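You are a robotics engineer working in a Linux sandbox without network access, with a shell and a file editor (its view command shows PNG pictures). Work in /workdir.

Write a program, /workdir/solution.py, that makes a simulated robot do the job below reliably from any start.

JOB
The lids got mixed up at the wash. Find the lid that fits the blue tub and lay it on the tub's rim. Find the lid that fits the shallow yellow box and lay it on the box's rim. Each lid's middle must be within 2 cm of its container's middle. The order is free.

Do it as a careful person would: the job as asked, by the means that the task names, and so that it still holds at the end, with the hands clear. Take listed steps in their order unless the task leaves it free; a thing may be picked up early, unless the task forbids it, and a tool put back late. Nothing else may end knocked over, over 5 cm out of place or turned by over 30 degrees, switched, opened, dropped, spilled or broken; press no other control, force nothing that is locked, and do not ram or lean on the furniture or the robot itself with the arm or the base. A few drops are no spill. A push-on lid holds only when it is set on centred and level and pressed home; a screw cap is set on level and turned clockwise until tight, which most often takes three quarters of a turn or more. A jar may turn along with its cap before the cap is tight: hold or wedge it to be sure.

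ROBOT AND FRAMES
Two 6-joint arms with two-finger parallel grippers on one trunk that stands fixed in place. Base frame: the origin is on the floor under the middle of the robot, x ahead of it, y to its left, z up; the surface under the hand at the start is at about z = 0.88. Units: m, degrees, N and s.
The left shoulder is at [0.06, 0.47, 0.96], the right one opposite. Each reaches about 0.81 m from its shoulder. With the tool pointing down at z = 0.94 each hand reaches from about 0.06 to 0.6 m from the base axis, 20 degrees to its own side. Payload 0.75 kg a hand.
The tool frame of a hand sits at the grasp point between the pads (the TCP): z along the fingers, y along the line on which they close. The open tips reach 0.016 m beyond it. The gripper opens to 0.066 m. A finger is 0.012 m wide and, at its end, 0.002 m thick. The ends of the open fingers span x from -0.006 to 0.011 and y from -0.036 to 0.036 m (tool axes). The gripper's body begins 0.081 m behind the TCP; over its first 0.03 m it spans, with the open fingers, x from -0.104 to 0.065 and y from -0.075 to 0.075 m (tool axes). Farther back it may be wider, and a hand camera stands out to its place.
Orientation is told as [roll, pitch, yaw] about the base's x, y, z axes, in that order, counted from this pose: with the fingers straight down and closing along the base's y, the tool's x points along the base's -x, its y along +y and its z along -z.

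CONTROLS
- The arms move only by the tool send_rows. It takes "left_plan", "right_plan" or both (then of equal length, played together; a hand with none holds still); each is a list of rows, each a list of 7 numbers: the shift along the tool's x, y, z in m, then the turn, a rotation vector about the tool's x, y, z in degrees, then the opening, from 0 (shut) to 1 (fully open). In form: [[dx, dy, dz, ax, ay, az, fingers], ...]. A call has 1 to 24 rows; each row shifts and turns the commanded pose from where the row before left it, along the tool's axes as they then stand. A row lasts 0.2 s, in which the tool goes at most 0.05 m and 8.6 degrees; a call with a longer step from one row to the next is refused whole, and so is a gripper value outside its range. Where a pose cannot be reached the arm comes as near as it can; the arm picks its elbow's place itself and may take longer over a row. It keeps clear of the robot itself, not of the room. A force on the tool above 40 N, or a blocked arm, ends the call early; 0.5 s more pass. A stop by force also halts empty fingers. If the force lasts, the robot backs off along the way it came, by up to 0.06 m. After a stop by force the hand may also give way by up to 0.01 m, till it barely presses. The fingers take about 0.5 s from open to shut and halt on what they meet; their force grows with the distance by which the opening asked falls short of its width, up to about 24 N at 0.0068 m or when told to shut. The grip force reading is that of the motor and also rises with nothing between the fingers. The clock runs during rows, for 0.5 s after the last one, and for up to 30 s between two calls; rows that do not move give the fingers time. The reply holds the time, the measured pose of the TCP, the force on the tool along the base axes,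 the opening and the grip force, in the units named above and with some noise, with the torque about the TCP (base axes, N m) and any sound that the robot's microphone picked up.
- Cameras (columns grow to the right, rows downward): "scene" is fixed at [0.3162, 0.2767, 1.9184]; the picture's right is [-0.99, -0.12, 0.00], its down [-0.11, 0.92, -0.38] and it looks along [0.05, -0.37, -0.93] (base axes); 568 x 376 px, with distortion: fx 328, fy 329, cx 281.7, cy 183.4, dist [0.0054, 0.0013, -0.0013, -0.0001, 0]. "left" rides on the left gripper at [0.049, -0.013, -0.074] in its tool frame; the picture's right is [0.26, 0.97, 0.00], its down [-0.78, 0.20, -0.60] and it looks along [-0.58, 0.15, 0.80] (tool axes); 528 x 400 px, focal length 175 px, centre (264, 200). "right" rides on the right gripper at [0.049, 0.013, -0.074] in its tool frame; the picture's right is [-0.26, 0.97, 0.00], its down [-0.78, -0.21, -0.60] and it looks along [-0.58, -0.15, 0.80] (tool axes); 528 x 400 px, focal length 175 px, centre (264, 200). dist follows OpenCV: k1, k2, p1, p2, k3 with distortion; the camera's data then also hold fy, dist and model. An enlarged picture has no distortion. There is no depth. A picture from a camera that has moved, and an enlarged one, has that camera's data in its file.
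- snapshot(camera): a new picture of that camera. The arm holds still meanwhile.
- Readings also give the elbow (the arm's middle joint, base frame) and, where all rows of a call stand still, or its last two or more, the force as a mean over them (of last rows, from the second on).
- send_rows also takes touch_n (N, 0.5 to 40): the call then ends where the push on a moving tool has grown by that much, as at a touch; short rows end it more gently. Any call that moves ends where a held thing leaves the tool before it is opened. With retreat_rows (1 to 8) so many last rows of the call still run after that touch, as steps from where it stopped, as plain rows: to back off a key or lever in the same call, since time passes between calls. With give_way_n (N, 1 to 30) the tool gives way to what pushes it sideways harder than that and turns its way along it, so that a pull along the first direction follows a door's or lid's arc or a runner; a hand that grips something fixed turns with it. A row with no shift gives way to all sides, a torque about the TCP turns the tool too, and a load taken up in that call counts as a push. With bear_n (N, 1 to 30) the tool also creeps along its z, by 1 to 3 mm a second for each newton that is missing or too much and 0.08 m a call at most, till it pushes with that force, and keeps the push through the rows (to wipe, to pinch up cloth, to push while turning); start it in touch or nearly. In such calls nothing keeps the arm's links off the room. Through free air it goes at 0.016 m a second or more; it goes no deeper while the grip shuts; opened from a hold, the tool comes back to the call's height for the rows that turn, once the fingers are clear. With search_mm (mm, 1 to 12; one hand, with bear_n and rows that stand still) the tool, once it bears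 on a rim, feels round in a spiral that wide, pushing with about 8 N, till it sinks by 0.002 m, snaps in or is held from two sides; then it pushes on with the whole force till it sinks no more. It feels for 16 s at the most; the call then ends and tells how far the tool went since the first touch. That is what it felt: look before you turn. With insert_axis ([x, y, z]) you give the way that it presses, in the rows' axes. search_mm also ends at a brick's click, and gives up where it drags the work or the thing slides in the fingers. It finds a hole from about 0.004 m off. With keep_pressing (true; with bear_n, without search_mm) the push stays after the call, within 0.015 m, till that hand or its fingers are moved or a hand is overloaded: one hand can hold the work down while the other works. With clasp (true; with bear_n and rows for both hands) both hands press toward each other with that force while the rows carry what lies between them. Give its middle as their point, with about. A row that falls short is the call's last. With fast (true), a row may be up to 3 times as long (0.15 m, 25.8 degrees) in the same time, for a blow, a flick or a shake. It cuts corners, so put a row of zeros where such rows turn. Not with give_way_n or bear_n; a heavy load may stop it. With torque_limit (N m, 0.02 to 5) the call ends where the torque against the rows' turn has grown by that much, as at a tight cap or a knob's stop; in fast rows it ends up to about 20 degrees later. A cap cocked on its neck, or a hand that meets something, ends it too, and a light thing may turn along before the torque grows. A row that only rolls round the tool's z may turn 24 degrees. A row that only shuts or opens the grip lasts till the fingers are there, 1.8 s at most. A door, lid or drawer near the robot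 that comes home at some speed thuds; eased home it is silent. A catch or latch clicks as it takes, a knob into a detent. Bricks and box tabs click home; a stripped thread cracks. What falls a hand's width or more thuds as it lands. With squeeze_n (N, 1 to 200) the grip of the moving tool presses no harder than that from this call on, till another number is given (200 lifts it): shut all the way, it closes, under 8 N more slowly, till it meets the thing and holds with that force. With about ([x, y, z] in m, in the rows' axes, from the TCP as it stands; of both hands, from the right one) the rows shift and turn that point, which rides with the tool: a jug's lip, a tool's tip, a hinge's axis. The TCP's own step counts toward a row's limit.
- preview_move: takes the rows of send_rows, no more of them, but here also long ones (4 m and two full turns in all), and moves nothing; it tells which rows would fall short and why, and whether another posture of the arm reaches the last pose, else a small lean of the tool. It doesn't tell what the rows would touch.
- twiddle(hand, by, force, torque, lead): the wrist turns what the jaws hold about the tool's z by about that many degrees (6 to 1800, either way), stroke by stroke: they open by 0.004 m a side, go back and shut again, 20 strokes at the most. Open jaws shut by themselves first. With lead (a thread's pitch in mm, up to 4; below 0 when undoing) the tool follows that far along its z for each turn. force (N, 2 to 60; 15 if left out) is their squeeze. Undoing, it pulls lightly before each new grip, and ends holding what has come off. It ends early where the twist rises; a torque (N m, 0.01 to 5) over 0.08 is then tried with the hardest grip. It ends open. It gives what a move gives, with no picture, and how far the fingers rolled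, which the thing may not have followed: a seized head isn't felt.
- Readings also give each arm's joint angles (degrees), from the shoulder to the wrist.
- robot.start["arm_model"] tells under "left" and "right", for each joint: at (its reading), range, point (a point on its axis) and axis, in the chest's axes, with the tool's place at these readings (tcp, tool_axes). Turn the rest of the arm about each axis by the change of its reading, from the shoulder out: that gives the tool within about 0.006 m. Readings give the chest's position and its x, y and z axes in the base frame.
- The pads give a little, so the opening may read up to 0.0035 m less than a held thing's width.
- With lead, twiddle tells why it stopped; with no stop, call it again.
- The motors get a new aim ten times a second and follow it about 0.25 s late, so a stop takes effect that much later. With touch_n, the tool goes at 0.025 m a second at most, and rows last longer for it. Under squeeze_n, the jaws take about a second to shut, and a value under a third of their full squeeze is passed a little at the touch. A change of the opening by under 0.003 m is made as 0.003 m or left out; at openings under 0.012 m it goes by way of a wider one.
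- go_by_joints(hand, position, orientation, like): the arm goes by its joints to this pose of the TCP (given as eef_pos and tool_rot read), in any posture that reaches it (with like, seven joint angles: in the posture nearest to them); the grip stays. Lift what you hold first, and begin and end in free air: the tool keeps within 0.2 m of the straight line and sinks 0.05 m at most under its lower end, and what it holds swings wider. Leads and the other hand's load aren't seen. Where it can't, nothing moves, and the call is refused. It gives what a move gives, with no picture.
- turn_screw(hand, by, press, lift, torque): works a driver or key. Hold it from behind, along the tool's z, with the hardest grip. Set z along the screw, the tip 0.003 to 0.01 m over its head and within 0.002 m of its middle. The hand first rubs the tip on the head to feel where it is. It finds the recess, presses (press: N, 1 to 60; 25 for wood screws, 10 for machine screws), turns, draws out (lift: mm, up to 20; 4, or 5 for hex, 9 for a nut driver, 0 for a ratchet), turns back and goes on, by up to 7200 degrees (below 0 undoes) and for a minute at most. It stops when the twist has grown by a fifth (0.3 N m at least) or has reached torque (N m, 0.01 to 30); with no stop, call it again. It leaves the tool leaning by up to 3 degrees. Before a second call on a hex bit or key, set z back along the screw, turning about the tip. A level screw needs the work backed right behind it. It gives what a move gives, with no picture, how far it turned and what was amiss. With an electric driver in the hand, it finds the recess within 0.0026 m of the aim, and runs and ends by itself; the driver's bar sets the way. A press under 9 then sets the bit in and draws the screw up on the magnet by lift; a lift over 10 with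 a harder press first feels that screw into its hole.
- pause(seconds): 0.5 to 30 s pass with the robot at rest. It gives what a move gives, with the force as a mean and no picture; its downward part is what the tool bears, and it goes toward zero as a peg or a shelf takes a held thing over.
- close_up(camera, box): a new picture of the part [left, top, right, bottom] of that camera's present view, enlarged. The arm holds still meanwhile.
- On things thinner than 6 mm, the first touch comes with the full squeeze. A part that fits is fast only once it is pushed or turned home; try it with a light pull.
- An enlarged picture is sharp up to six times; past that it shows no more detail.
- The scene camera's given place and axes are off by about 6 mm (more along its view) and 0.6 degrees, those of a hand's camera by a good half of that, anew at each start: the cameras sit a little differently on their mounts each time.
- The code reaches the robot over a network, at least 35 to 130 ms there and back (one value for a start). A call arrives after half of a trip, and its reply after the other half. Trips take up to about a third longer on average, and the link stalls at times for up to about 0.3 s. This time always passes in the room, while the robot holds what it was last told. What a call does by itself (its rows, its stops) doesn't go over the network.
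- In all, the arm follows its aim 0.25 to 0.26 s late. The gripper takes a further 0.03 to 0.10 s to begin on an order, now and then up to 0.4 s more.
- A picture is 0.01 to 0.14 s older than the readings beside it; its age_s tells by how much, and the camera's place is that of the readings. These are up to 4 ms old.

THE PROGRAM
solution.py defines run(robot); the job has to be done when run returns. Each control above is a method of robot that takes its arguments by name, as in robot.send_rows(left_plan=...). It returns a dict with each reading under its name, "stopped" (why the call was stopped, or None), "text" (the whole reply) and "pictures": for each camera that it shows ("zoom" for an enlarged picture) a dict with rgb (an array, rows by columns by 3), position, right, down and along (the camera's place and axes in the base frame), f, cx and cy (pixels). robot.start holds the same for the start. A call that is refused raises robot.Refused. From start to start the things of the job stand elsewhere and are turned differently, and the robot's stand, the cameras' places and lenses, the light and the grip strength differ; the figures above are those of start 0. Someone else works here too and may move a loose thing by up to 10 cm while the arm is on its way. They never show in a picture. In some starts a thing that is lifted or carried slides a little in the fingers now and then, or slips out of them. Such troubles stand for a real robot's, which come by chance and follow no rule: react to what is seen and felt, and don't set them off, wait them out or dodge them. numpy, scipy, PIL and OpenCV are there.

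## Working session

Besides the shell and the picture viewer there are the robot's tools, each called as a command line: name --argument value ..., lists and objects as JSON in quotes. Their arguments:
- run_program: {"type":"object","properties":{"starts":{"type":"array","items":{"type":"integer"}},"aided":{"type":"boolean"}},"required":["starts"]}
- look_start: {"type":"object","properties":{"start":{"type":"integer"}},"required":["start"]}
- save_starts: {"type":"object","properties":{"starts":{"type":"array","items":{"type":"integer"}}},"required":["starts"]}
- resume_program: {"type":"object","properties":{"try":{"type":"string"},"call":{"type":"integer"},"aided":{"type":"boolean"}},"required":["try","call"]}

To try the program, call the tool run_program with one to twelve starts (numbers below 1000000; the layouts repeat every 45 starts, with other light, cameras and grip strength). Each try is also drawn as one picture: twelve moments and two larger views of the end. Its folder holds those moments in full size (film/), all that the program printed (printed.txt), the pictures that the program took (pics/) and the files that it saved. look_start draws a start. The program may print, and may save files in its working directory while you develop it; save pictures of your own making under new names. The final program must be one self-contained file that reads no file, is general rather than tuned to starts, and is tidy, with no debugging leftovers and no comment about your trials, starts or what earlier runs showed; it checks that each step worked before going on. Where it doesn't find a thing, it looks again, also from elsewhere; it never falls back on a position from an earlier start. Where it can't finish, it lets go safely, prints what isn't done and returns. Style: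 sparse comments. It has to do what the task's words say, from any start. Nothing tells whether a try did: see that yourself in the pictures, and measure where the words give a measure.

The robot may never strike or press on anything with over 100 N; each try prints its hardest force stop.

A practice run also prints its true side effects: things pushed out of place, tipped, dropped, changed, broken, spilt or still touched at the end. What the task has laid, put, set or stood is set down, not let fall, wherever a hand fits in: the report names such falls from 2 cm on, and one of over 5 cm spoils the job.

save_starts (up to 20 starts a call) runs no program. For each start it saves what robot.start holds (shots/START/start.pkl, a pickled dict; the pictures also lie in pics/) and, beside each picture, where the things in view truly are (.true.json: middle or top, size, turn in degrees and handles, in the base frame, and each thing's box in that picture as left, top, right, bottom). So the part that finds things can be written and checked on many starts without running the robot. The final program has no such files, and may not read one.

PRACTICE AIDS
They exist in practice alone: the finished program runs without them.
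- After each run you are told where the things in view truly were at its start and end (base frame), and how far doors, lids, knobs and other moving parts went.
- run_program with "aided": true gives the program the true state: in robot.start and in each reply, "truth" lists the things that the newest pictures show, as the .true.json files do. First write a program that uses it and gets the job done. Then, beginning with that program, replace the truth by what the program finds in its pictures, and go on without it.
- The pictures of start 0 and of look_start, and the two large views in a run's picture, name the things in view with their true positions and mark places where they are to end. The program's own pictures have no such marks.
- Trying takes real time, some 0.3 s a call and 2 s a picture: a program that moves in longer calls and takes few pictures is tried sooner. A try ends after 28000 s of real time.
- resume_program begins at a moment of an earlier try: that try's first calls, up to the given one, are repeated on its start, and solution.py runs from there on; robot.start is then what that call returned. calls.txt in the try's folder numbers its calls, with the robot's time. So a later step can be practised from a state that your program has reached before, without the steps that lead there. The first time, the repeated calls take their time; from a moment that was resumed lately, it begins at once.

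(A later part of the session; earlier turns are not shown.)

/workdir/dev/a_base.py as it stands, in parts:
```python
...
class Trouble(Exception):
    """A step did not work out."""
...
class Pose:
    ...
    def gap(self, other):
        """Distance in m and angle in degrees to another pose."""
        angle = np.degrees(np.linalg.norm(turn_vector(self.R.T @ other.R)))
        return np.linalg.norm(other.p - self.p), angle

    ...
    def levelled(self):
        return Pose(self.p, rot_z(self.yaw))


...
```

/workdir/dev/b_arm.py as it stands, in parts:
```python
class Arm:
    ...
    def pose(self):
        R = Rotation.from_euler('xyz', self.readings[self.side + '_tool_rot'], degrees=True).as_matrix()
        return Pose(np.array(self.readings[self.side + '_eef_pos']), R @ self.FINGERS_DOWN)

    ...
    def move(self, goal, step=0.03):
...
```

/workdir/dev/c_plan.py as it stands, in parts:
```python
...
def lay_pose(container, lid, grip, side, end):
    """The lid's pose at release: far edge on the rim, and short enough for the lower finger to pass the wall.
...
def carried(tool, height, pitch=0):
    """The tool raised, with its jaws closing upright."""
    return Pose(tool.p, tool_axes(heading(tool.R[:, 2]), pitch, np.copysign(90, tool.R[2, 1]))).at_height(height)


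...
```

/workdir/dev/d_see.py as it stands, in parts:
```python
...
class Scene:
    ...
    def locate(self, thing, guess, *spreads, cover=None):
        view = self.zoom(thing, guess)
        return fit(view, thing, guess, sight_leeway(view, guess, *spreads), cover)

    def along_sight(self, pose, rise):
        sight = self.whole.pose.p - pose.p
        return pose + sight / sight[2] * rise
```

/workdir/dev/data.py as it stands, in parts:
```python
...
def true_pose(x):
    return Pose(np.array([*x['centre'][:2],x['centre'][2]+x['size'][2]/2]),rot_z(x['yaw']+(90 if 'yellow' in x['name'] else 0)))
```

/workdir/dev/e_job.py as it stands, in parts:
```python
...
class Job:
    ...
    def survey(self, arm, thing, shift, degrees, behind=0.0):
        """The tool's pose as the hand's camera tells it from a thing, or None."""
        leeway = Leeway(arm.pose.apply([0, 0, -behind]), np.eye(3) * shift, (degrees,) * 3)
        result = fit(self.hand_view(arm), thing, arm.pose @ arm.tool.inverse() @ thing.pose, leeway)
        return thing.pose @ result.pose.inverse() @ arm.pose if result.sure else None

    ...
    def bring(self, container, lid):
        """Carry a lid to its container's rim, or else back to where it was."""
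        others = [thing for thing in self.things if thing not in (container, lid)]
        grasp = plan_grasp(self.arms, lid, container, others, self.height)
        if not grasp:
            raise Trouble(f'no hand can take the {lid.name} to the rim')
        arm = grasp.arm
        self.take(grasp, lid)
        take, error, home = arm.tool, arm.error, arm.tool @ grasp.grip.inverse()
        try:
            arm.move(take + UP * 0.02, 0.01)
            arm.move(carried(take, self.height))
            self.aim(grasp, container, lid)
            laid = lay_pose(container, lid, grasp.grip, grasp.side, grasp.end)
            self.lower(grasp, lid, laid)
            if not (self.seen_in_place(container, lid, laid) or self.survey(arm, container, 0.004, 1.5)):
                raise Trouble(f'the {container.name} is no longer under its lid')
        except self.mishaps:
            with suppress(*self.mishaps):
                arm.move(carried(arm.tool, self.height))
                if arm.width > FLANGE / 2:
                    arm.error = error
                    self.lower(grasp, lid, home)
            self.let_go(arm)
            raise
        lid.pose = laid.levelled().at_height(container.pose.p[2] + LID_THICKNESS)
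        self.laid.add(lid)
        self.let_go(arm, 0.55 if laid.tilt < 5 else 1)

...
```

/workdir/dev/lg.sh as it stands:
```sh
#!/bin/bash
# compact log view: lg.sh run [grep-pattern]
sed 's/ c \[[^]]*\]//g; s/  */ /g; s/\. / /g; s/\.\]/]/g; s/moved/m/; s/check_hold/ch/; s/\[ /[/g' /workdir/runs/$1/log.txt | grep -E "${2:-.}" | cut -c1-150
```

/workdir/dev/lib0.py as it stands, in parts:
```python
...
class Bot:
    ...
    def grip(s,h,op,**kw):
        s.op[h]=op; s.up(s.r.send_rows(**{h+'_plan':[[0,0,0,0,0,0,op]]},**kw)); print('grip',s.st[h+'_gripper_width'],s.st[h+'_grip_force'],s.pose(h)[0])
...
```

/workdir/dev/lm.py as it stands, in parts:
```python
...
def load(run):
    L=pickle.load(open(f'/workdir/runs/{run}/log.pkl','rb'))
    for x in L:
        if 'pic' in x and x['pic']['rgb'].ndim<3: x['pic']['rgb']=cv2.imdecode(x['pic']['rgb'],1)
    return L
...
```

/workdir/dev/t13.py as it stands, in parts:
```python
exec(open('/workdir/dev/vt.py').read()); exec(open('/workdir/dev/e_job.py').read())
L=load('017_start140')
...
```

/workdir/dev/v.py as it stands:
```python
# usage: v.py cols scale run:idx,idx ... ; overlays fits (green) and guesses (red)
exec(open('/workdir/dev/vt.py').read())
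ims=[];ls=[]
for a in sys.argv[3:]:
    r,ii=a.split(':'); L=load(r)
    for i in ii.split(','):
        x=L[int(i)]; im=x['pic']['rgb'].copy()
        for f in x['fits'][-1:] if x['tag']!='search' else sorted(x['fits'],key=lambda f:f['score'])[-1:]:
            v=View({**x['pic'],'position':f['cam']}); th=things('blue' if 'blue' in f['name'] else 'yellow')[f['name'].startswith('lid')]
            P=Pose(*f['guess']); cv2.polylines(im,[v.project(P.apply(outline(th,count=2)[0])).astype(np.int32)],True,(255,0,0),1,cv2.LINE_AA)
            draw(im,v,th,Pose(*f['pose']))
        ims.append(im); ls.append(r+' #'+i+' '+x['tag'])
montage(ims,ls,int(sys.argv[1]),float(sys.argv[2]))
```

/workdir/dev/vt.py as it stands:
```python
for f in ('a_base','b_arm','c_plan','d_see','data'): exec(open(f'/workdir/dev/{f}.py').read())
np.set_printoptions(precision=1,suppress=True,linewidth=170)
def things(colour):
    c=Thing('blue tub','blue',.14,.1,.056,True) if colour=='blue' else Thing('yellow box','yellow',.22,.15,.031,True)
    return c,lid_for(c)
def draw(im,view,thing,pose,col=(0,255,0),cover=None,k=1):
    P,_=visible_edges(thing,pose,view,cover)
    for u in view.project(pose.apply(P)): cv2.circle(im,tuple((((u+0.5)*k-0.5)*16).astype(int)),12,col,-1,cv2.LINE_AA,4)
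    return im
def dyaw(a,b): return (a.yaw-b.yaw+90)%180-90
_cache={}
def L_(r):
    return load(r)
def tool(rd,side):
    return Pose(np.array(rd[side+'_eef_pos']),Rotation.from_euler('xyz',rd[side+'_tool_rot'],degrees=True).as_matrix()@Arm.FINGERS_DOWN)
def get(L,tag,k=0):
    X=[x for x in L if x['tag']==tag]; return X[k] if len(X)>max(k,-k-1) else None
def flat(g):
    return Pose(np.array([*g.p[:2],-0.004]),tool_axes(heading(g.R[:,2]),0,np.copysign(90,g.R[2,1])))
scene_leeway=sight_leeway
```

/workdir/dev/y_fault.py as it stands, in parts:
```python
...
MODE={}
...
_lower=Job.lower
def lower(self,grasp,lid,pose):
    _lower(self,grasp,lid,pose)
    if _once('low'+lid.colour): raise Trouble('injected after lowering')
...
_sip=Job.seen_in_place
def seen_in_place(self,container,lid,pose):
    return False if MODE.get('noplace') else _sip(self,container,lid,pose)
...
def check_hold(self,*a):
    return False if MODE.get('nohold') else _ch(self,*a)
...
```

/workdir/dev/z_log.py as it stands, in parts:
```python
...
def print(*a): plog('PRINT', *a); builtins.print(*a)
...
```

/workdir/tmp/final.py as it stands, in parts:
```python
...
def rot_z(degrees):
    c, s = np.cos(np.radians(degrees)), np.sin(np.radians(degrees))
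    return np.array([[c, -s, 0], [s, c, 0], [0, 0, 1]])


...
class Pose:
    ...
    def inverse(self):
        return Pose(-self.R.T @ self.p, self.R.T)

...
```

run_program --starts '[180,181,183,189,193,196,198,240,184]' --aided true

```text
start 180: the program ran to its end; ended at 258 s after 225 calls; force stops 0; side effects: none; picture: runs/027_start180/film.png
truly, at the start (base frame, m): blue tub lid middle [0.42, 0.27, 1.009], turned -180.0 degrees; blue tub middle [0.395, 0.11, 0.908], turned -160.0 degrees; yellow food box lid middle [0.48, -0.4, 1.009], turned 90.0 degrees; yellow food box middle [0.56, -0.17, 1.006], turned 180.0 degrees; sugar pot middle [0.42, 0.27, 0.942], turned 90.0 degrees; mixing bowl middle [0.56, -0.17, 0.935], turned 90.0 degrees; measuring cup middle [0.48, -0.4, 0.943], turned 90.0 degrees; calculator equals key middle [0.62, 0.137, 0.899], slid to -0.0 (shut 0.0, open 0.002); calculator divide key middle [0.625, 0.16, 0.899], slid to -0.0 (shut 0.0, open 0.002); calculator zero key middle [0.63, 0.184, 0.899], slid to -0.0 (shut 0.0, open 0.002); mug middle [0.617, 0.266, 0.936], turned -85.0 degrees; calculator plus key middle [0.643, 0.132, 0.899], slid to -0.0 (shut 0.0, open 0.002); calculator clear key middle [0.635, 0.207, 0.899], slid to -0.0 (shut 0.0, open 0.002); calculator three key middle [0.648, 0.156, 0.899], slid to -0.0 (shut 0.0, open 0.002)
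truly, at the end (base frame, m): blue tub lid middle [0.395, 0.107, 0.936], turned -161.0 degrees; blue tub middle [0.395, 0.11, 0.908], turned -160.0 degrees; yellow food box lid middle [0.56, -0.171, 1.022], turned -180.0 degrees; yellow food box middle [0.56, -0.17, 1.006], turned -180.0 degrees; sugar pot lid middle [0.453, -0.6, 0.915], turned 90.0 degrees; measuring cup middle [0.48, -0.4, 0.943], turned 90.0 degrees
truly, parts that move: calculator equals key slides from 0 (shut) to 2 (open) mm: -0 at the start, -0 to -0 on the way, -0 at the end; calculator divide key slides from 0 (shut) to 2 (open) mm: -0 at the start, -0 to -0 on the way, -0 at the end; calculator zero key slides from 0 (shut) to 2 (open) mm: -0 at the start, -0 to -0 on the way, -0 at the end; calculator plus key slides from 0 (shut) to 2 (open) mm: -0 at the start, -0 to -0 on the way, -0 at the end; calculator clear key slides from 0 (shut) to 2 (open) mm: -0 at the start, -0 to -0 on the way, -0 at the end; calculator three key slides from 0 (shut) to 2 (open) mm: -0 at the start, -0 to -0 on the way, -0 at the end; calculator one key slides from 0 (shut) to 2 (open) mm: -0 at the start, -0 to -0 on the way, -0 at the end; calculator two key slides from 0 (shut) to 2 (open) mm: -0 at the start, -0 to -0 on the way, -0 at the end
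blue tub: injected at aim
yellow box: injected at aim

start 181: the program ran to its end; ended at 282 s after 246 calls; force stops 0; side effects: none; picture: runs/027_start181/film.png
truly, at the start (base frame, m): blue tub lid middle [0.42, 0.22, 1.009], turned -180.0 degrees; blue tub middle [0.37, -0.01, 0.908], turned 87.0 degrees; yellow food box lid middle [0.48, -0.45, 1.009], turned 90.0 degrees; yellow food box middle [0.56, -0.22, 1.006], turned 180.0 degrees; sugar pot middle [0.42, 0.22, 0.942], turned 90.0 degrees; measuring cup middle [0.48, -0.45, 0.943], turned 90.0 degrees; mixing bowl middle [0.56, -0.22, 0.935], turned 90.0 degrees; calculator equals key middle [0.62, 0.087, 0.899], slid to -0.0 (shut 0.0, open 0.002); calculator divide key middle [0.625, 0.11, 0.899], slid to -0.0 (shut 0.0, open 0.002); mug middle [0.617, 0.216, 0.936], turned -85.0 degrees; calculator zero key middle [0.63, 0.134, 0.899], slid to -0.0 (shut 0.0, open 0.002); calculator plus key middle [0.643, 0.082, 0.899], slid to -0.0 (shut 0.0, open 0.002); calculator clear key middle [0.635, 0.157, 0.899], slid to -0.0 (shut 0.0, open 0.002); calculator three key middle [0.648, 0.106, 0.899], slid to -0.0 (shut 0.0, open 0.002); sugar pot lid middle [0.398, -0.65, 0.915], turned 90.0 degrees; calculator two key middle [0.653, 0.129, 0.899], slid to -0.0 (shut 0.0, open 0.002)
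truly, at the end (base frame, m): blue tub lid middle [0.37, -0.013, 0.936], turned -93.0 degrees; blue tub middle [0.37, -0.01, 0.908], turned 87.0 degrees; yellow food box lid middle [0.56, -0.218, 1.022], turned -180.0 degrees; yellow food box middle [0.56, -0.22, 1.006], turned -180.0 degrees; sugar pot lid middle [0.398, -0.65, 0.915], turned 90.0 degrees; measuring cup middle [0.48, -0.45, 0.943], turned 90.0 degrees
truly, parts that move: calculator equals key slides from 0 (shut) to 2 (open) mm: -0 at the start, -0 to -0 on the way, -0 at the end; calculator divide key slides from 0 (shut) to 2 (open) mm: -0 at the start, -0 to -0 on the way, -0 at the end; calculator zero key slides from 0 (shut) to 2 (open) mm: -0 at the start, -0 to -0 on the way, -0 at the end; calculator plus key slides from 0 (shut) to 2 (open) mm: -0 at the start, -0 to -0 on the way, -0 at the end; calculator clear key slides from 0 (shut) to 2 (open) mm: -0 at the start, -0 to -0 on the way, -0 at the end; calculator three key slides from 0 (shut) to 2 (open) mm: -0 at the start, -0 to -0 on the way, -0 at the end; calculator two key slides from 0 (shut) to 2 (open) mm: -0 at the start, -0 to -0 on the way, -0 at the end; calculator one key slides from 0 (shut) to 2 (open) mm: -0 at the start, -0 to -0 on the way, -0 at the end
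blue tub: injected after lowering
yellow box: injected after lowering

start 183: the program ran to its end; ended at 206 s after 159 calls; force stops 0; side effects: none; picture: runs/027_start183/film.png
truly, at the start (base frame, m): blue tub lid middle [0.42, 0.22, 1.009], turned -180.0 degrees; blue tub middle [0.375, -0.017, 0.908], turned -74.0 degrees; yellow food box lid middle [0.48, -0.45, 1.009], turned 90.0 degrees; yellow food box middle [0.56, -0.22, 1.006], turned 180.0 degrees; sugar pot middle [0.42, 0.22, 0.942], turned 90.0 degrees; mixing bowl middle [0.56, -0.22, 0.935], turned 90.0 degrees; measuring cup middle [0.48, -0.45, 0.943], turned 90.0 degrees; mug middle [0.617, 0.216, 0.936], turned -85.0 degrees; top counter drawer middle [0.543, 0.449, 0.744], slid to 0.0 (shut 0.0, open 0.46)
truly, at the end (base frame, m): blue tub lid middle [0.377, -0.016, 0.936], turned 108.0 degrees; blue tub middle [0.375, -0.017, 0.908], turned -74.0 degrees; yellow food box lid middle [0.56, -0.219, 1.022], turned -179.0 degrees; yellow food box middle [0.56, -0.22, 1.006], turned -180.0 degrees; sugar pot lid middle [0.42, -0.69, 0.915], turned 90.0 degrees; measuring cup middle [0.48, -0.45, 0.943], turned 90.0 degrees
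truly, parts that move: top counter drawer slides from 0 (shut) to 460 (open) mm: 0 at the start, 0 to 0 on the way, 0 at the end; calculator zero key slides from 0 (shut) to 2 (open) mm: -0 at the start, -0 to -0 on the way, -0 at the end; calculator divide key slides from 0 (shut) to 2 (open) mm: -0 at the start, -0 to -0 on the way, -0 at the end; calculator equals key slides from 0 (shut) to 2 (open) mm: -0 at the start, -0 to -0 on the way, -0 at the end; calculator two key slides from 0 (shut) to 2 (open) mm: -0 at the start, -0 to -0 on the way, -0 at the end; calculator three key slides from 0 (shut) to 2 (open) mm: -0 at the start, -0 to -0 on the way, -0 at the end; calculator one key slides from 0 (shut) to 2 (open) mm: -0 at the start, -0 to -0 on the way, -0 at the end; calculator plus key slides from 0 (shut) to 2 (open) mm: -0 at the start, -0 to -0 on the way, -0 at the end

start 189: the program ran to its end; ended at 170 s after 150 calls; force stops 0; side effects: none; picture: runs/027_start189/film.png
truly, at the start (base frame, m): blue tub lid middle [0.42, 0.27, 1.009], turned -180.0 degrees; blue tub middle [0.406, 0.038, 0.908], turned 173.0 degrees; yellow food box lid middle [0.48, -0.4, 1.009], turned 90.0 degrees; yellow food box middle [0.56, -0.17, 1.006], turned 180.0 degrees; sugar pot middle [0.42, 0.27, 0.942], turned 90.0 degrees; mixing bowl middle [0.56, -0.17, 0.935], turned 90.0 degrees; measuring cup middle [0.48, -0.4, 0.943], turned 90.0 degrees; calculator equals key middle [0.62, 0.137, 0.899], slid to -0.0 (shut 0.0, open 0.002); sugar pot lid middle [0.42, -0.537, 0.915], turned 90.0 degrees
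truly, at the end (base frame, m): blue tub lid middle [0.407, 0.041, 0.936], turned 173.0 degrees; blue tub middle [0.406, 0.038, 0.908], turned 173.0 degrees; yellow food box lid middle [0.56, -0.169, 1.022], turned -180.0 degrees; yellow food box middle [0.56, -0.17, 1.006], turned -180.0 degrees; sugar pot lid middle [0.42, -0.537, 0.915], turned 90.0 degrees; measuring cup middle [0.48, -0.4, 0.943], turned 90.0 degrees
truly, parts that move: calculator equals key slides from 0 (shut) to 2 (open) mm: -0 at the start, -0 to -0 on the way, -0 at the end; order book cover turns from 0 (shut) to 170 (open) degrees: -0 at the start, -0 to -0 on the way, -0 at the end; calculator plus key slides from 0 (shut) to 2 (open) mm: -0 at the start, -0 to -0 on the way, -0 at the end; calculator minus key slides from 0 (shut) to 2 (open) mm: -0 at the start, -0 to -0 on the way, -0 at the end; calculator divide key slides from 0 (shut) to 2 (open) mm: -0 at the start, -0 to -0 on the way, -0 at the end; calculator three key slides from 0 (shut) to 2 (open) mm: -0 at the start, -0 to -0 on the way, -0 at the end; calculator times key slides from 0 (shut) to 2 (open) mm: -0 at the start, -0 to -0 on the way, -0 at the end; calculator clear key slides from 0 (shut) to 2 (open) mm: -0 at the start, -0 to -0 on the way, -0 at the end
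blue tub: the lid of the blue tub is not where it was seen

start 193: the program ran to its end; ended at 194 s after 179 calls; force stops 0; side effects: none; picture: runs/027_start193/film.png
truly, at the start (base frame, m): blue tub lid middle [0.47, 0.17, 1.009], turned -180.0 degrees; blue tub middle [0.417, -0.031, 0.908], turned -57.0 degrees; yellow food box lid middle [0.53, -0.5, 1.009], turned 90.0 degrees; yellow food box middle [0.61, -0.27, 1.006], turned 180.0 degrees; sugar pot middle [0.47, 0.17, 0.942], turned 90.0 degrees; measuring cup middle [0.53, -0.5, 0.943], turned 90.0 degrees; mixing bowl middle [0.61, -0.27, 0.935], turned 90.0 degrees; top counter drawer middle [0.593, 0.399, 0.744], slid to 0.0 (shut 0.0, open 0.46); mug middle [0.667, 0.166, 0.936], turned -85.0 degrees
truly, at the end (base frame, m): blue tub lid middle [0.4, -0.012, 0.941], turned 123.0 degrees; blue tub middle [0.417, -0.031, 0.908], turned -57.0 degrees; yellow food box lid middle [0.614, -0.267, 1.022], turned -180.0 degrees; yellow food box middle [0.613, -0.27, 1.006], turned -180.0 degrees; sugar pot lid middle [0.409, -0.7, 0.915], turned 90.0 degrees; measuring cup middle [0.53, -0.5, 0.943], turned 90.0 degrees
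truly, parts that move: top counter drawer slides from 0 (shut) to 460 (open) mm: 0 at the start, 0 to 0 on the way, 0 at the end; calculator zero key slides from 0 (shut) to 2 (open) mm: -0 at the start, -0 to -0 on the way, -0 at the end; calculator divide key slides from 0 (shut) to 2 (open) mm: -0 at the start, -0 to -0 on the way, -0 at the end; calculator clear key slides from 0 (shut) to 2 (open) mm: -0 at the start, -0 to -0 on the way, -0 at the end; calculator equals key slides from 0 (shut) to 2 (open) mm: -0 at the start, -0 to -0 on the way, -0 at the end; calculator two key slides from 0 (shut) to 2 (open) mm: -0 at the start, -0 to -0 on the way, -0 at the end; calculator one key slides from 0 (shut) to 2 (open) mm: -0 at the start, -0 to -0 on the way, -0 at the end; calculator three key slides from 0 (shut) to 2 (open) mm: -0 at the start, -0 to -0 on the way, -0 at the end
blue tub: the lid of the blue tub is not where it was seen
blue tub: the lid of the blue tub is not where it was seen
blue tub: the lid of the blue tub is not where it was seen
blue tub: the lid of the blue tub is not where it was seen
Not done: the lid does not lie centred on the blue tub.

start 196: the program ran to its end; ended at 156 s after 135 calls; force stops 0; side effects: none; picture: runs/027_start196/film.png
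truly, at the start (base frame, m): blue tub lid middle [0.42, 0.27, 1.009], turned -180.0 degrees; blue tub middle [0.365, 0.019, 0.908], turned -5.0 degrees; yellow food box lid middle [0.48, -0.4, 1.009], turned 90.0 degrees; yellow food box middle [0.56, -0.17, 1.006], turned 180.0 degrees; sugar pot middle [0.42, 0.27, 0.942], turned 90.0 degrees; measuring cup middle [0.48, -0.4, 0.943], turned 90.0 degrees; mixing bowl middle [0.56, -0.17, 0.935], turned 90.0 degrees; calculator equals key middle [0.62, 0.137, 0.899], slid to -0.0 (shut 0.0, open 0.002); calculator divide key middle [0.625, 0.16, 0.899], slid to -0.0 (shut 0.0, open 0.002); calculator plus key middle [0.643, 0.132, 0.899], slid to -0.0 (shut 0.0, open 0.002); calculator zero key middle [0.63, 0.184, 0.899], slid to -0.0 (shut 0.0, open 0.002); calculator three key middle [0.648, 0.156, 0.899], slid to -0.0 (shut 0.0, open 0.002); mug middle [0.617, 0.266, 0.936], turned -85.0 degrees; calculator clear key middle [0.635, 0.207, 0.899], slid to -0.0 (shut 0.0, open 0.002)
truly, at the end (base frame, m): blue tub lid middle [0.366, 0.018, 0.936], turned 174.0 degrees; blue tub middle [0.365, 0.019, 0.908], turned -5.0 degrees; yellow food box lid middle [0.56, -0.169, 1.022], turned -179.0 degrees; yellow food box middle [0.56, -0.17, 1.006], turned 180.0 degrees; sugar pot lid middle [0.39, -0.6, 0.915], turned 90.0 degrees; measuring cup middle [0.48, -0.4, 0.943], turned 90.0 degrees
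truly, parts that move: calculator equals key slides from 0 (shut) to 2 (open) mm: -0 at the start, -0 to -0 on the way, -0 at the end; calculator divide key slides from 0 (shut) to 2 (open) mm: -0 at the start, -0 to -0 on the way, -0 at the end; calculator plus key slides from 0 (shut) to 2 (open) mm: -0 at the start, -0 to -0 on the way, -0 at the end; calculator zero key slides from 0 (shut) to 2 (open) mm: -0 at the start, -0 to -0 on the way, -0 at the end; calculator three key slides from 0 (shut) to 2 (open) mm: -0 at the start, -0 to -0 on the way, -0 at the end; calculator clear key slides from 0 (shut) to 2 (open) mm: -0 at the start, -0 to -0 on the way, -0 at the end; calculator one key slides from 0 (shut) to 2 (open) mm: -0 at the start, -0 to -0 on the way, -0 at the end; calculator two key slides from 0 (shut) to 2 (open) mm: -0 at the start, -0 to -0 on the way, -0 at the end

start 198: the program ran to its end; ended at 177 s after 146 calls; force stops 0; side effects: none; picture: runs/027_start198/film.png
truly, at the start (base frame, m): blue tub lid middle [0.47, 0.17, 1.009], turned -180.0 degrees; blue tub middle [0.404, 0.024, 0.908], turned 117.0 degrees; yellow food box lid middle [0.53, -0.5, 1.009], turned 90.0 degrees; yellow food box middle [0.61, -0.27, 1.006], turned 180.0 degrees; sugar pot middle [0.47, 0.17, 0.942], turned 90.0 degrees; mixing bowl middle [0.61, -0.27, 0.935], turned 90.0 degrees; measuring cup middle [0.53, -0.5, 0.943], turned 90.0 degrees; top counter drawer middle [0.593, 0.399, 0.744], slid to 0.0 (shut 0.0, open 0.46); mug middle [0.667, 0.166, 0.936], turned -85.0 degrees
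truly, at the end (base frame, m): blue tub lid middle [0.401, 0.023, 0.936], turned 117.0 degrees; blue tub middle [0.404, 0.024, 0.908], turned 117.0 degrees; yellow food box lid middle [0.611, -0.266, 1.022], turned -180.0 degrees; yellow food box middle [0.61, -0.27, 1.006], turned -180.0 degrees; sugar pot lid middle [0.407, -0.7, 0.915], turned 90.0 degrees; measuring cup middle [0.53, -0.5, 0.943], turned 90.0 degrees
truly, parts that move: top counter drawer slides from 0 (shut) to 460 (open) mm: 0 at the start, 0 to 0 on the way, 0 at the end; calculator zero key slides from 0 (shut) to 2 (open) mm: -0 at the start, -0 to -0 on the way, -0 at the end; calculator divide key slides from 0 (shut) to 2 (open) mm: -0 at the start, -0 to -0 on the way, -0 at the end; calculator equals key slides from 0 (shut) to 2 (open) mm: -0 at the start, -0 to -0 on the way, -0 at the end; calculator two key slides from 0 (shut) to 2 (open) mm: -0 at the start, -0 to -0 on the way, -0 at the end; calculator three key slides from 0 (shut) to 2 (open) mm: -0 at the start, -0 to -0 on the way, -0 at the end; calculator plus key slides from 0 (shut) to 2 (open) mm: -0 at the start, -0 to -0 on the way, -0 at the end; calculator five key slides from 0 (shut) to 2 (open) mm: -0 at the start, -0 to -0 on the way, -0 at the end

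start 240: the program ran to its end; ended at 162 s after 151 calls; force stops 0; side effects: none; picture: runs/027_start240/film.png
truly, at the start (base frame, m): blue tub lid middle [0.42, 0.27, 1.009], turned -180.0 degrees; blue tub middle [0.393, 0.026, 0.908], turned -161.0 degrees; yellow food box lid middle [0.48, -0.4, 1.009], turned 90.0 degrees; yellow food box middle [0.56, -0.17, 1.006], turned 180.0 degrees; sugar pot middle [0.42, 0.27, 0.942], turned 90.0 degrees; mixing bowl middle [0.56, -0.17, 0.935], turned 90.0 degrees; measuring cup middle [0.48, -0.4, 0.943], turned 90.0 degrees; calculator equals key middle [0.62, 0.137, 0.899], slid to -0.0 (shut 0.0, open 0.002); calculator divide key middle [0.625, 0.16, 0.899], slid to -0.0 (shut 0.0, open 0.002); mug middle [0.617, 0.266, 0.936], turned -85.0 degrees
truly, at the end (base frame, m): blue tub lid middle [0.393, 0.029, 0.936], turned -160.0 degrees; blue tub middle [0.394, 0.026, 0.908], turned -161.0 degrees; yellow food box lid middle [0.56, -0.17, 1.022], turned -180.0 degrees; yellow food box middle [0.56, -0.17, 1.006], turned -180.0 degrees; sugar pot lid middle [0.385, -0.6, 0.915], turned 90.0 degrees; measuring cup middle [0.48, -0.4, 0.943], turned 90.0 degrees
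truly, parts that move: calculator equals key slides from 0 (shut) to 2 (open) mm: -0 at the start, -0 to -0 on the way, -0 at the end; calculator divide key slides from 0 (shut) to 2 (open) mm: -0 at the start, -0 to -0 on the way, -0 at the end; calculator two key slides from 0 (shut) to 2 (open) mm: -0 at the start, -0 to -0 on the way, -0 at the end; calculator three key slides from 0 (shut) to 2 (open) mm: -0 at the start, -0 to -0 on the way, -0 at the end; calculator plus key slides from 0 (shut) to 2 (open) mm: -0 at the start, -0 to -0 on the way, -0 at the end; calculator five key slides from 0 (shut) to 2 (open) mm: -0 at the start, -0 to -0 on the way, -0 at the end; calculator six key slides from 0 (shut) to 2 (open) mm: -0 at the start, -0 to -0 on the way, -0 at the end; calculator minus key slides from 0 (shut) to 2 (open) mm: -0 at the start, -0 to -0 on the way, -0 at the end

start 184: the program ran to its end; ended at 164 s after 140 calls; force stops 0; side effects: none; picture: runs/027_start184/film.png
truly, at the start (base frame, m): blue tub lid middle [0.42, 0.17, 1.009], turned -180.0 degrees; blue tub middle [0.351, -0.001, 0.908], turned 110.0 degrees; yellow food box lid middle [0.48, -0.5, 1.009], turned 90.0 degrees; yellow food box middle [0.56, -0.27, 1.006], turned 180.0 degrees; mixing bowl middle [0.56, -0.27, 0.935], turned 90.0 degrees; sugar pot middle [0.42, 0.17, 0.942], turned 90.0 degrees
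truly, at the end (base frame, m): blue tub lid middle [0.348, 0.0, 0.936], turned 109.0 degrees; blue tub middle [0.351, -0.001, 0.908], turned 110.0 degrees; yellow food box lid middle [0.559, -0.266, 1.022], turned -180.0 degrees; yellow food box middle [0.56, -0.27, 1.006], turned -180.0 degrees; measuring cup middle [0.48, -0.5, 0.943], turned 90.0 degrees; sugar pot lid middle [0.42, -0.741, 0.915], turned 90.0 degrees
truly, parts that move: calculator clear key slides from 0 (shut) to 2 (open) mm: -0 at the start, -0 to -0 on the way, -0 at the end; calculator zero key slides from 0 (shut) to 2 (open) mm: -0 at the start, -0 to -0 on the way, -0 at the end; calculator divide key slides from 0 (shut) to 2 (open) mm: -0 at the start, -0 to -0 on the way, -0 at the end; calculator equals key slides from 0 (shut) to 2 (open) mm: -0 at the start, -0 to -0 on the way, -0 at the end; calculator two key slides from 0 (shut) to 2 (open) mm: -0 at the start, -0 to -0 on the way, -0 at the end; calculator one key slides from 0 (shut) to 2 (open) mm: -0 at the start, -0 to -0 on the way, -0 at the end; calculator three key slides from 0 (shut) to 2 (open) mm: -0 at the start, -0 to -0 on the way, -0 at the end; calculator plus key slides from 0 (shut) to 2 (open) mm: -0 at the start, -0 to -0 on the way, -0 at the end
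```

```bash
cd /workdir/dev; ./lg.sh 027_start193 | head -50
```

```text
MODE {'noplace': 1}
 #13 take/approach/place_tool/survey lidb s0.68 u0.76 m [3.8 4.8 4.6] 2.6 err [4 -8 -7] 
 #14 take/place_tool/survey lidb s0.66 u0.72 m [1.9 7.2 -3.1] 1.0 err [5 1 -10] 
 shut attempt/bring/take left w 0.0071 E [13.7 7.4 -9.3] 3.2 t 45.0
 #16 aim/aim/ch/check_hold lidb s0.75 u0.84 m [8.6 -15 3.1] 1.3 err [-1 -14 -7] rel [-81 -4 198] y-1 t2
 grip [-3 6]
 #17 aim/aim/survey blub s0.58 u0.71 m [-3.7 -1.9 -8.9] 0.6 err [-0 1 -8] 
 #18 lower/lower/ch/check_hold lidb s0.70 u0.80 m [0 -1.4 -0.3] 0.6 err [-0 -14 -8] rel [-25 -5 61] y0 t13
 grip [1 0]
 #19 lower/lower/ch/check_hold lidb s0.72 u0.82 m [-1.1 -1.3 0 ] 0.4 err [-1 -14 -9] rel [-25 -4 37] y-1 t12
 grip [0 0]
 #20 lower/lower/ch/check_hold lidb s0.62 u0.71 m [-1.2 -0.8 -0.7] 1.0 err [-1 -14 -9] rel [-26 -5 21] y-1 t12
 grip [0 0]
 #21 survey blub s0.55 u0.64 m [0.2 -0 0.9] 0.6 err [12 9 -5] 
 #22 miss/check_lid/check_lid lidb s0.46 u0.52 m [1.8 -1 -0.6] 1.7 err [1 -14 -13] rel [-25 -4 9] y0 t19
 #23 miss blub s0.56 u0.67 m [3.7 0.9 0 ] 0.2 err [-1 -14 -9] rel [-25 -4 9] y0 t19
 #23 miss blub s0.59 u0.67 m [3.7 0.9 0 ] 0.2 err [-1 -14 -9] rel [-25 -4 9] y0 t19
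 #25 push/approach/place_tool/survey lidb s0.34 u0.39 BAD m [10.1 -1.6 0.1] 3.5 err [11 -16 -13] 
PRINT blue tub: the lid of the blue tub is not where it was seen
 #33 take/approach/place_tool/survey lidy s0.60 u0.66 m [2 21.8 2 ] 2.4 err [-1 6 -5] 
 #34 take/place_tool/survey lidy s0.59 u0.66 m [-2.8 -7.5 2.9] 0.8 err [-4 -2 -9] 
 shut attempt/bring/take right w 0.0071 E [-5.9 -1.8 10.8] 2.4 t 107.4
 #36 aim/aim/ch/check_hold lidy s0.69 u0.84 m [-17.8 -6.4 -11.5] 2.6 err [-2 -14 -6] rel [102 -172 95] y1 t3
 grip [-2 1]
 #37 aim/aim/survey yely s0.73 u0.81 m [6.1 0.1 -3.6] 2.1 err [13 -8 4] 
 #38 lower/lower/ch/check_hold lidy s0.65 u0.83 m [1.4 1 -0.7] 1.0 err [-1 -17 -10] rel [-4 -21 53] y1 t3
 grip [1 -1]
 #39 lower/lower/ch/check_hold lidy s0.65 u0.78 m [-0.7 -0.8 -1.5] 0.9 err [-1 -17 -12] rel [-1 -24 29] y1 t3
 grip [0 0]
 #40 lower/lower/ch/check_hold lidy s0.71 u0.82 m [0 0.4 -0.1] 0.2 err [-1 -17 -12] rel [-4 -24 18] y1 t3
 grip [-1 1]
 #41 survey yely s0.53 u0.60 m [-4.1 -0.1 -7.7] 2.5 err [7 -8 -2] 
 #42 miss/check_lid/check_lid lidy s0.79 u0.86 m [-2.3 4 0 ] 1.7 err [-2 -15 -9] rel [-5 -25 8] y2 t0
 #43 miss yely s0.71 u0.83 m [-5.1 -1.9 0 ] 0.7 err [-1 -16 -7] rel [-5 -25 8] y2 t0
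 #43 miss yely s0.76 u0.83 m [-5.2 -1.9 0 ] 0.7 err [-2 -16 -7] rel [-5 -25 8] y2 t0
 #45 push/approach/place_tool/survey lidy s0.65 u0.78 m [-4.3 18.3 13.2] 2.5 err [-6 3 4] 
 shut attempt/push right w 0.0 E [3.2 -13.9 12.7] 2.5 t 142.9
 #46 push/check_lid/check_lid lidy s0.58 u0.74 m [-12.9 -1.4 0 ] 1.6 err [-1 -15 -9] rel [-4 -8 8] y1 t0
 #47 push/check_lid/check_lid lidy s0.55 u0.70 m [-0.7 -0.5 -0.3] 0.3 err [-1 -16 -8] rel [-4 1 6] y1 t1
 #48 miss/check_lid/check_lid lidy s0.83 u0.90 m [-0.4 0.1 -0.4] 0.9 err [-2 -15 -6] rel [-3 1 4] y0 t0
 #49 miss yely s0.86 u0.95 m [1.5 -1.1 0 ] 0.3 err [2 -15 -7] rel [-3 1 4] y0 t0
 #49 miss yely s0.87 u0.95 m [1.5 -1.1 0 ] 0.4 err [2 -15 -7] rel [-3 1 4] y0 t0
 #50 unfinished/miss/check_lid/check_lid lidb s0.44 u0.50 m [0.2 0 -0.4] 0.8 err [1 -14 -13] rel [-25 -4 9] y0 t19
 #51 unfinished/miss blub s0.56 u0.67 m [3.7 0.9 0 ] 0.2 err [-1 -14 -9] rel [-25 -4 9] y0 t19
 #51 unfinished/miss blub s0.59 u0.67 m [3.7 0.9 0 ] 0.2 err [-1 -14 -9] rel [-25 -4 9] y0 t19
 #52 unfinished/miss/check_lid/check_lid lidy s0.82 u0.89 m [-0 -0 -0.4] 0.9 err [-2 -15 -6] rel [-3 1 4] y0 t0
 #53 unfinished/miss yely s0.86 u0.95 m [1.4 -1.1 0 ] 0.4 err [2 -15 -7] rel [-3 1 4] y0 t0
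 #53 unfinished/miss yely s0.87 u0.95 m [1.5 -1.1 0 ] 0.4 err [2 -15 -7] rel [-3 1 4] y0 t0
 #54 miss/check_lid/check_lid lidb s0.46 u0.52 m [-0.2 -0 -0.6] 0.9 err [1 -14 -13] rel [-25 -4 9] y0 t19
 #55 miss blub s0.56 u0.67 m [3.6 0.9 0 ] 0.2 err [-1 -14 -9] rel [-25 -4 9] y0 t19
```

```bash
cd /workdir/dev; python v.py 3 0.8 027_start193:20,21,22,24,25
```

```text
(no output)
```

View /workdir/tmp/a.png

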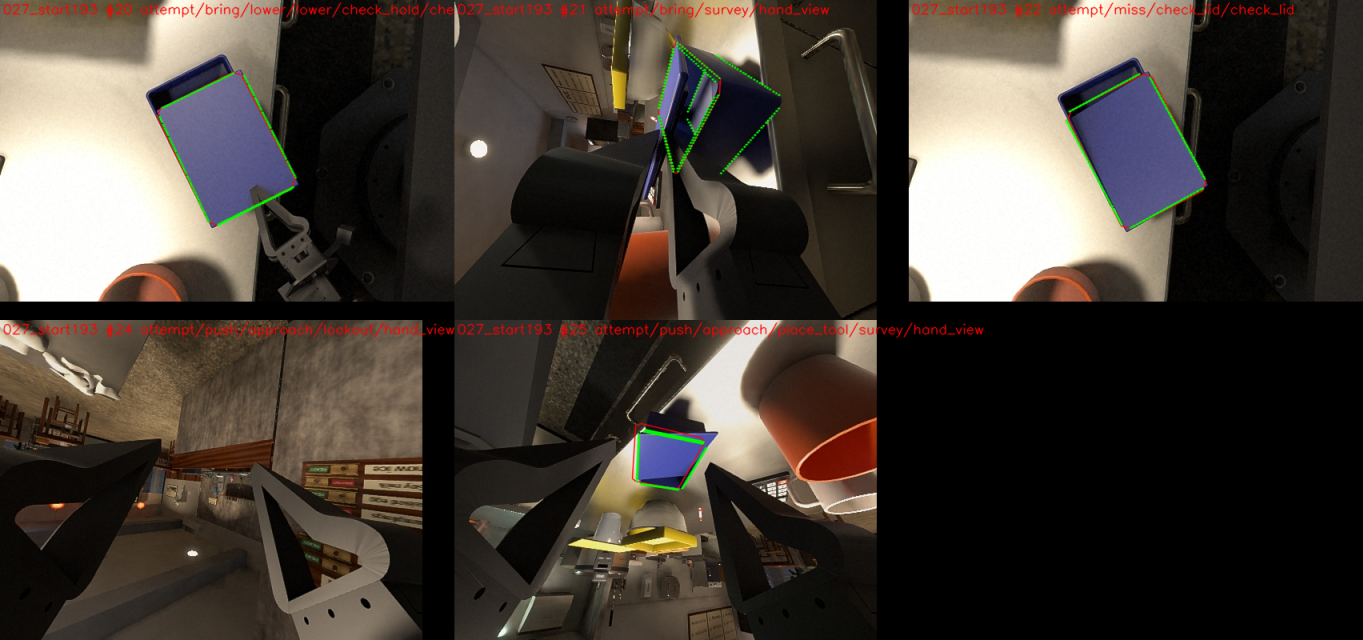

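```bash
cd /workdir/runs; for r in 016* 017* 022* 027*; do echo -n "$r: "; ../dev/lg.sh $r | awk '/lower.*ch/ {last=$0} /miss\/check_lid/ { if(last!=""){ split(last,a,"rel"); split($0,b,"rel"); match(last,/lid[by]/); printf "%s%s ->%s | ", substr(last,RSTART+3,1), a[2], b[2]; last=""} }'; echo; done
```

```text
016_start103: b [-30 -2 24] y0 t9 -> [-32 -0 7] y-1 t2 | y [-3 -37 16] y0 t3 -> [-3 -37 6] y0 t2 | 
016_start46: b [-2 30 22] y0 t10 -> [-2 31 7] y-1 t3 | y [-1 -32 14] y0 t3 -> [0 -32 6] y-0 t2 | 
016_start47: b [2 31 31] y0 t10 -> [2 33 7] y1 t3 | y [-1 -32 16] y0 t4 -> [-1 -32 6] y0 t2 | 
016_start56: b [0 -31 23] y0 t12 -> [1 -33 7] y-1 t3 | y [-1 -37 23] y-0 t4 -> [-2 -40 6] y-1 t2 | 
016_start93: b [-29 1 12] y0 t7 -> [-30 3 7] y0 t2 | y [3 -29 9] y-1 t3 -> [3 -29 6] y-1 t2 | 
016_start95: b [2 30 25] y-1 t9 -> [1 31 7] y0 t3 | y [-3 -31 21] y0 t3 -> [1 -44 7] y-3 t2 | 
017_start135: b [29 0 28] y0 t8 -> [31 -1 7] y0 t2 | y [-2 -32 9] y1 t1 -> [-2 -32 6] y1 t2 | 
017_start136: b [-2 30 25] y0 t10 -> [-3 32 7] y-1 t3 | y [-1 -34 18] y1 t3 -> [0 -34 6] y1 t2 | 
017_start137: y [-2 -33 11] y0 t1 -> [-1 -33 6] y0 t2 | 
017_start138: b [-32 3 19] y0 t8 -> [-34 4 7] y-1 t2 | y [-1 -32 17] y-0 t5 -> [0 -32 6] y-1 t2 | 
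017_start139: b [31 -1 24] y-1 t8 -> [33 -1 7] y-1 t2 | y [0 -31 9] y0 t4 -> [0 -31 6] y-0 t2 | 
017_start140: b [1 29 23] y-1 t10 -> [0 31 7] y0 t3 | y [-2 -37 16] y0 t5 -> [-1 -37 6] y-1 t2 | 
017_start141: b [30 -3 31] y1 t6 -> [32 -2 7] y1 t2 | y [-3 -32 21] y0 t2 -> [-1 -30 6] y-2 t2 | 
017_start142: b [30 0 19] y0 t11 -> [31 -1 7] y0 t2 | y [1 -29 9] y0 t2 -> [1 -29 6] y-0 t2 | 
017_start143: b [1 29 28] y1 t8 -> [-0 30 7] y0 t3 | y [-3 -32 9] y1 t1 -> [-3 -32 6] y1 t2 | 
017_start144: b [30 -0 27] y1 t9 -> [32 -1 7] y0 t2 | y [-1 -32 13] y0 t3 -> [0 -32 6] y1 t2 | 
017_start145: b [1 -30 23] y0 t11 -> [-0 -30 7] y0 t3 | y [-1 -33 12] y-1 t2 -> [0 -33 6] y-1 t2 | 
017_start146: b [2 -33 26] y0 t12 -> [2 -36 7] y-1 t4 | y [0 -35 14] y0 t3 -> [0 -35 6] y0 t2 | 
022_start180: b [31 0 24] y-1 t8 -> [33 1 7] y-1 t2 | 
022_start181: b [-2 20 26] y0 t8 -> [-2 22 7] y0 t3 | y [47 -31 14] y0 t3 -> [47 -32 8] y0 t0 | 
022_start183: y [-2 -34 17] y0 t3 -> [-3 -35 6] y0 t2 | 
022_start184: 
022_start187: y [0 -25 10] y-0 t2 -> [0 -26 6] y-0 t2 | b [21 -1 11] y0 t6 -> [21 -1 6] y1 t2 | 
022_start189: y [2 -30 10] y-1 t4 -> [0 -31 6] y-1 t2 | b [21 -0 17] y0 t7 -> [22 -1 6] y0 t2 | 
027_start180: b [29 1 24] y-1 t8 -> [32 2 7] y-1 t2 | y [0 -31 11] y0 t2 -> [1 -31 6] y0 t2 | 
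027_start181: b [-2 18 25] y0 t8 -> [-2 20 7] y-1 t3 | y [-1 -32 15] y0 t3 -> [-1 -32 6] y-0 t2 | 
027_start183: b [-21 2 16] y0 t9 -> [-22 0 6] y1 t2 | y [0 -33 21] y0 t2 -> [1 -34 6] y0 t2 | 
027_start184: 
027_start189: y [1 -29 10] y0 t4 -> [1 -30 6] y0 t2 | b [21 -1 17] y0 t7 -> [22 -2 6] y0 t2 | 
027_start193: b [-26 -5 21] y-1 t12 -> [-25 -4 9] y0 t19 | y [-4 -24 18] y1 t3 -> [-5 -25 8] y2 t0 | 
027_start196: 
027_start198: b [30 1 25] y1 t9 -> [31 2 7] y1 t2 | y [0 -44 15] y0 t3 -> [-2 -44 6] y0 t2 | 
027_start240: b [25 -1 21] y1 t7 -> [27 -1 7] y1 t2 | y [1 -32 11] y0 t3 -> [2 -32 6] y0 t2 | 
```

```bash
cd /workdir/dev; cat > t21.py <<'E'
exec(open('/workdir/dev/vt.py').read())
rows=[]
for r in sorted(os.path.basename(p) for a in sys.argv[1:] for p in glob.glob('/workdir/runs/'+a)):
    L=load(r)
    for i,x in enumerate(L):
        if x['tag'].endswith('bring/seen_in_place') and x['fits']:
            f=x['fits'][0]; col='blue' if 'blue' in f['name'] else 'yellow'; c,l=things(col)
            C=Pose(*f['believed']); out=[]
            for y in L[i-3:i]:
                if not y['fits']: continue
                P=Pose(*y['fits'][0]['pose']); TC,TL=[true_pose(y['truth'][n]) for n in NAMES[col]]
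                if abs(dyaw(TC,C))<10 and abs((TC.yaw-C.yaw+180)%360-180)>90: TC=Pose(TC.p,rot_z(TC.yaw+180))
                m=(C.inverse()@P); t=TC.inverse()@TL
                k=int(np.argmin(np.abs(t.p[:2])))
                out.append((m.p[k]*1000,t.p[k]*1000,dyaw(P,C),dyaw(TL,TC)))
            if len(out)==3:
                rows.append((col=='blue',*np.ravel(out)))
                if col=='blue': print(r,col,np.array(out)[:,:2].ravel(),np.array(out)[2,2:])
R=np.array(rows)
for b in (1,0):
    X=R[R[:,0]==b][:,1:].reshape(-1,3,4); print(b,len(X),'meas',X[:,:,0].std(0),'true',X[:,:,1].std(0),'diff',(X[:,:,0]-X[:,:,1]).std(0),np.abs(X[:,:,0]-X[:,:,1]).max(0),'yaw',X[:,2,2].std().round(2),X[:,2,3].std().round(2),(X[:,2,2]-X[:,2,3]).std().round(2))
E
python t21.py '016*' '017*' '027*'
```

```text
016_start103 blue [3.2 5.1 3.1 4.2 0.3 2. ] [-0.2  0. ]
016_start46 blue [-1.  -2.4 -0.4 -1.6 -0.7 -1.6] [-0.3  0. ]
016_start47 blue [-0.1  1.   0.4  1.9  0.3  2.2] [-0.3  0. ]
016_start56 blue [ 0.9  0.3  1.   0.4  0.4 -0.3] [0.3 0. ]
016_start93 blue [-15.5 -13.2   1.9   2.2  -3.8  -1. ] [-0.2  0. ]
016_start95 blue [-4.4 -2.  -1.8 -0.  -0.9  2. ] [-1. -1.]
017_start135 blue [ 3.9  3.3  0.8  0.2  0.8 -0.2] [0.1 0. ]
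017_start136 blue [-0.3 -2.5 -0.3 -1.6 -0.5 -1.6] [-0.1  0. ]
017_start138 blue [ -8.6 -12.3   0.6  -1.8  -0.1  -3.1] [-0.1  0. ]
017_start139 blue [ 4.   4.3  1.2  1.1 -0.6 -0.5] [ 0.1 -1. ]
017_start140 blue [-2.2 -1.   0.6  2.  -0.4  1. ] [-0.4 -1. ]
017_start141 blue [0.6 2.1 0.7 1.7 1.4 2.5] [0.2 1. ]
017_start142 blue [-1.5 -0.5 -0.1  0.6  0.   0.3] [0.1 0. ]
017_start143 blue [0.2 0.5 1.2 1.9 0.7 1. ] [0.3 1. ]
017_start144 blue [-5.5 -3.7  1.2  2.9 -2.1 -0.3] [0.2 1. ]
017_start145 blue [-2.9 -4.3  0.8 -0.7  0.9 -0.7] [0.2 0. ]
017_start146 blue [-3.5 -7.   2.1 -0.   0.4 -2.2] [-0.2  0. ]
1 17 meas [4.7 1.1 1.2] true [5.  1.6 1.6] diff [1.9 1.3 1.7] [3.6 2.4 2.9] yaw 0.31 0.59 0.46
0 18 meas [3.6 1.8 1.2] true [4.4 2.2 1.5] diff [1.4 1.3 1.2] [3.5 3.9 3.2] yaw 0.33 0.52 0.33
```

```bash
cd /workdir/dev; python - <<'E'
p='e_job.py'; s=open(p).read()
old=s[s.index('    def seen_in_place('):s.index('    def lower(')]
new='''    def seen_past(self, container, lid, pose, across=0.001):
        """The container as the scene camera sees it near its place, past its lid at pose."""
        return self.scene.locate(container, container.pose, across, 0, 0, 1, cover=replace(lid, pose=pose))

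    def aim(self, grasp, container, lid):
        """Place the held lid and the container relative to each other."""
        arm = grasp.arm
        above = carried(lay_pose(container, lid, grasp.grip, grasp.side, grasp.end) @ grasp.grip, self.height)
        lookout, share = self.lookout(arm, grasp.bend, container, above)
        arm.move(above)
        arm.move(lookout)
        seen = self.check_hold(grasp, lid, 0.02, 0.02, 4)
        held = arm.tool @ grasp.grip.inverse()
        if seen and self.seen_past(container, lid, held).good:
            # From above, height shows only as size, so a full view from the side gets half the say.
            tool = share > 0.75 and self.survey(arm, container, 0.007, 2)
            if tool:
                arm.tool = self.scene.along_sight(arm.tool, np.clip(tool.p[2] - arm.tool.p[2], -0.025, 0.025) / 2)
            return
        tool = self.survey(arm, container, 0.02, 3)
        if not tool or seen and tool.gap(arm.tool)[0] > 0.03:
            raise Trouble(f'the {container.name} is not where it was seen')
        if seen:
            container.pose = (arm.tool @ tool.inverse() @ container.pose).levelled()
            closer = self.seen_past(container, lid, held, 0.006)
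            container.pose = closer.pose if closer.sure else container.pose
        else:
            arm.tool = tool

'''
s=s.replace(old,new)
s=s.replace("self.seen_in_place(container, lid, laid) or","self.seen_past(container, lid, laid).good or")
open(p,'w').write(s)
s=open('y_fault.py').read()
a=s.index('_sip=');b=s.index('_ch=')
s=s[:a]+'''_sip=Job.seen_past
def seen_past(self,container,lid,pose,across=0.001):
    r=_sip(self,container,lid,pose,across)
    return replace(r,score=0) if MODE.get('noplace') and across==0.001 else r
Job.seen_past=seen_past
'''+s[b:]
open('y_fault.py','w').write(s)
E
grep -n "seen_in_place" *.py | grep -v '^t'; awk 'length>120 {print FILENAME": "FNR": "length}' a_base.py b_arm.py c_plan.py d_see.py e_job.py; for r in 183 198 240 189; do ./lg.sh 027_start$r | head -8; done
```

```text
d_see.py: 134: 122
e_job.py: 183: 122
MODE {'blind': 1}
 #12 take/approach/place_tool/survey lidb s0.61 u0.71 m [32 -9.8 22.2] 7.1 err [19 -21 16] 
NOTE attempt/bring/take/approach None [('left hand out of reach, approached as far as the arm can', 'row 1 (row 1: joint 6 at its end (1 is at the sho
 #13 take/place_tool/survey lidb s0.47 u0.53 m [-0.7 -3.5 -10.4] 1.5 err [9 -29 9] 
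 shut attempt/bring/take left w 0.0069 E [17 -14.2 -14.6] 7.5 t 70.4
 #15 aim/aim/ch/check_hold lidb s0.71 u0.83 m [-17.9 -27 32.3] 4.3 err [-12 -13 2] rel [-117 -51 222] y-2 t6
 grip [-5 4]
 #16 aim/aim/seen_in_place/seen_in_place blub s0.59 u0.65 m [-0.1 0.1 0 ] 0.1 err [-10 -13 0] 
MODE {'blind': 1}
 #10 take/approach/place_tool/survey lidb s0.58 u0.67 m [8.6 17.2 -4.2] 2.8 err [2 5 -13] 
 #11 take/place_tool/survey lidb s0.59 u0.65 m [2.7 10.6 -0.8] 1.4 err [7 16 -13] 
 shut attempt/bring/take left w 0.0068 E [29.3 3.5 -11.7] 4.0 t 46.2
 #13 aim/aim/ch/check_hold lidb s0.73 u0.85 m [9.9 -21.1 -9.9] 3.4 err [-7 -13 -3] rel [77 -32 183] y0 t4
 grip [1 1]
 #14 aim/aim/seen_in_place/seen_in_place blub s0.57 u0.64 m [-0.3 0.3 0 ] 0.0 err [-9 -11 0] 
 #15 aim/aim/survey blub s0.50 u0.59 m [5.4 -3 -6 ] 1.2 err [19 1 6] 
MODE {}
 #13 take/approach/place_tool/survey lidb s0.68 u0.74 m [4.3 12.2 5.6] 0.9 err [0 -1 -0] 
 #14 take/place_tool/survey lidb s0.63 u0.69 m [1.2 -5.2 4.7] 1.3 err [-1 -6 4] 
 shut attempt/bring/take left w 0.007 E [8.5 7.8 0.8] 1.4 t 40.2
 #16 aim/aim/ch/check_hold lidb s0.76 u0.84 m [-4.2 -3.5 1.1] 1.0 err [-7 -14 -4] rel [82 -31 192] y0 t2
 grip [-1 3]
 #17 aim/aim/seen_in_place/seen_in_place blub s0.66 u0.72 m [-0.1 0 0 ] 0.0 err [-6 -15 0] 
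 #18 aim/aim/survey blub s0.58 u0.67 m [2.5 -8.4 -4.3] 1.5 err [2 -9 5] 
MODE {'shift': {'lid of the blue tub': [-0.04, 0.06, 0], 'lid of the yellow box': [0.02, 0.03, 0]}}
NOTE attempt/withdraw None [('left hand out of reach, approached as far as the arm can', 'row 2 (row 2: joint 5 at its end (1 is at the shoulder); sho
FAULT shift lid of the blue tub
 #13 take/approach/place_tool/survey lidb s0.20 u0.54 m [-27 24.9 -33.8] 4.0 err [-72 95 -19] 
PRINT blue tub: the lid of the blue tub is not where it was seen
 #21 take/approach/place_tool/survey lidy s0.55 u0.65 m [-3 -16.5 -15.1] 2.5 err [-8 -10 -8] 
 #22 take/place_tool/survey lidy s0.58 u0.66 m [0.8 1.3 1.2] 1.0 err [-5 -12 -2] 
 shut attempt/bring/take right w 0.007 E [1.1 6.4 -17.7] 2.3 t 54.4
```

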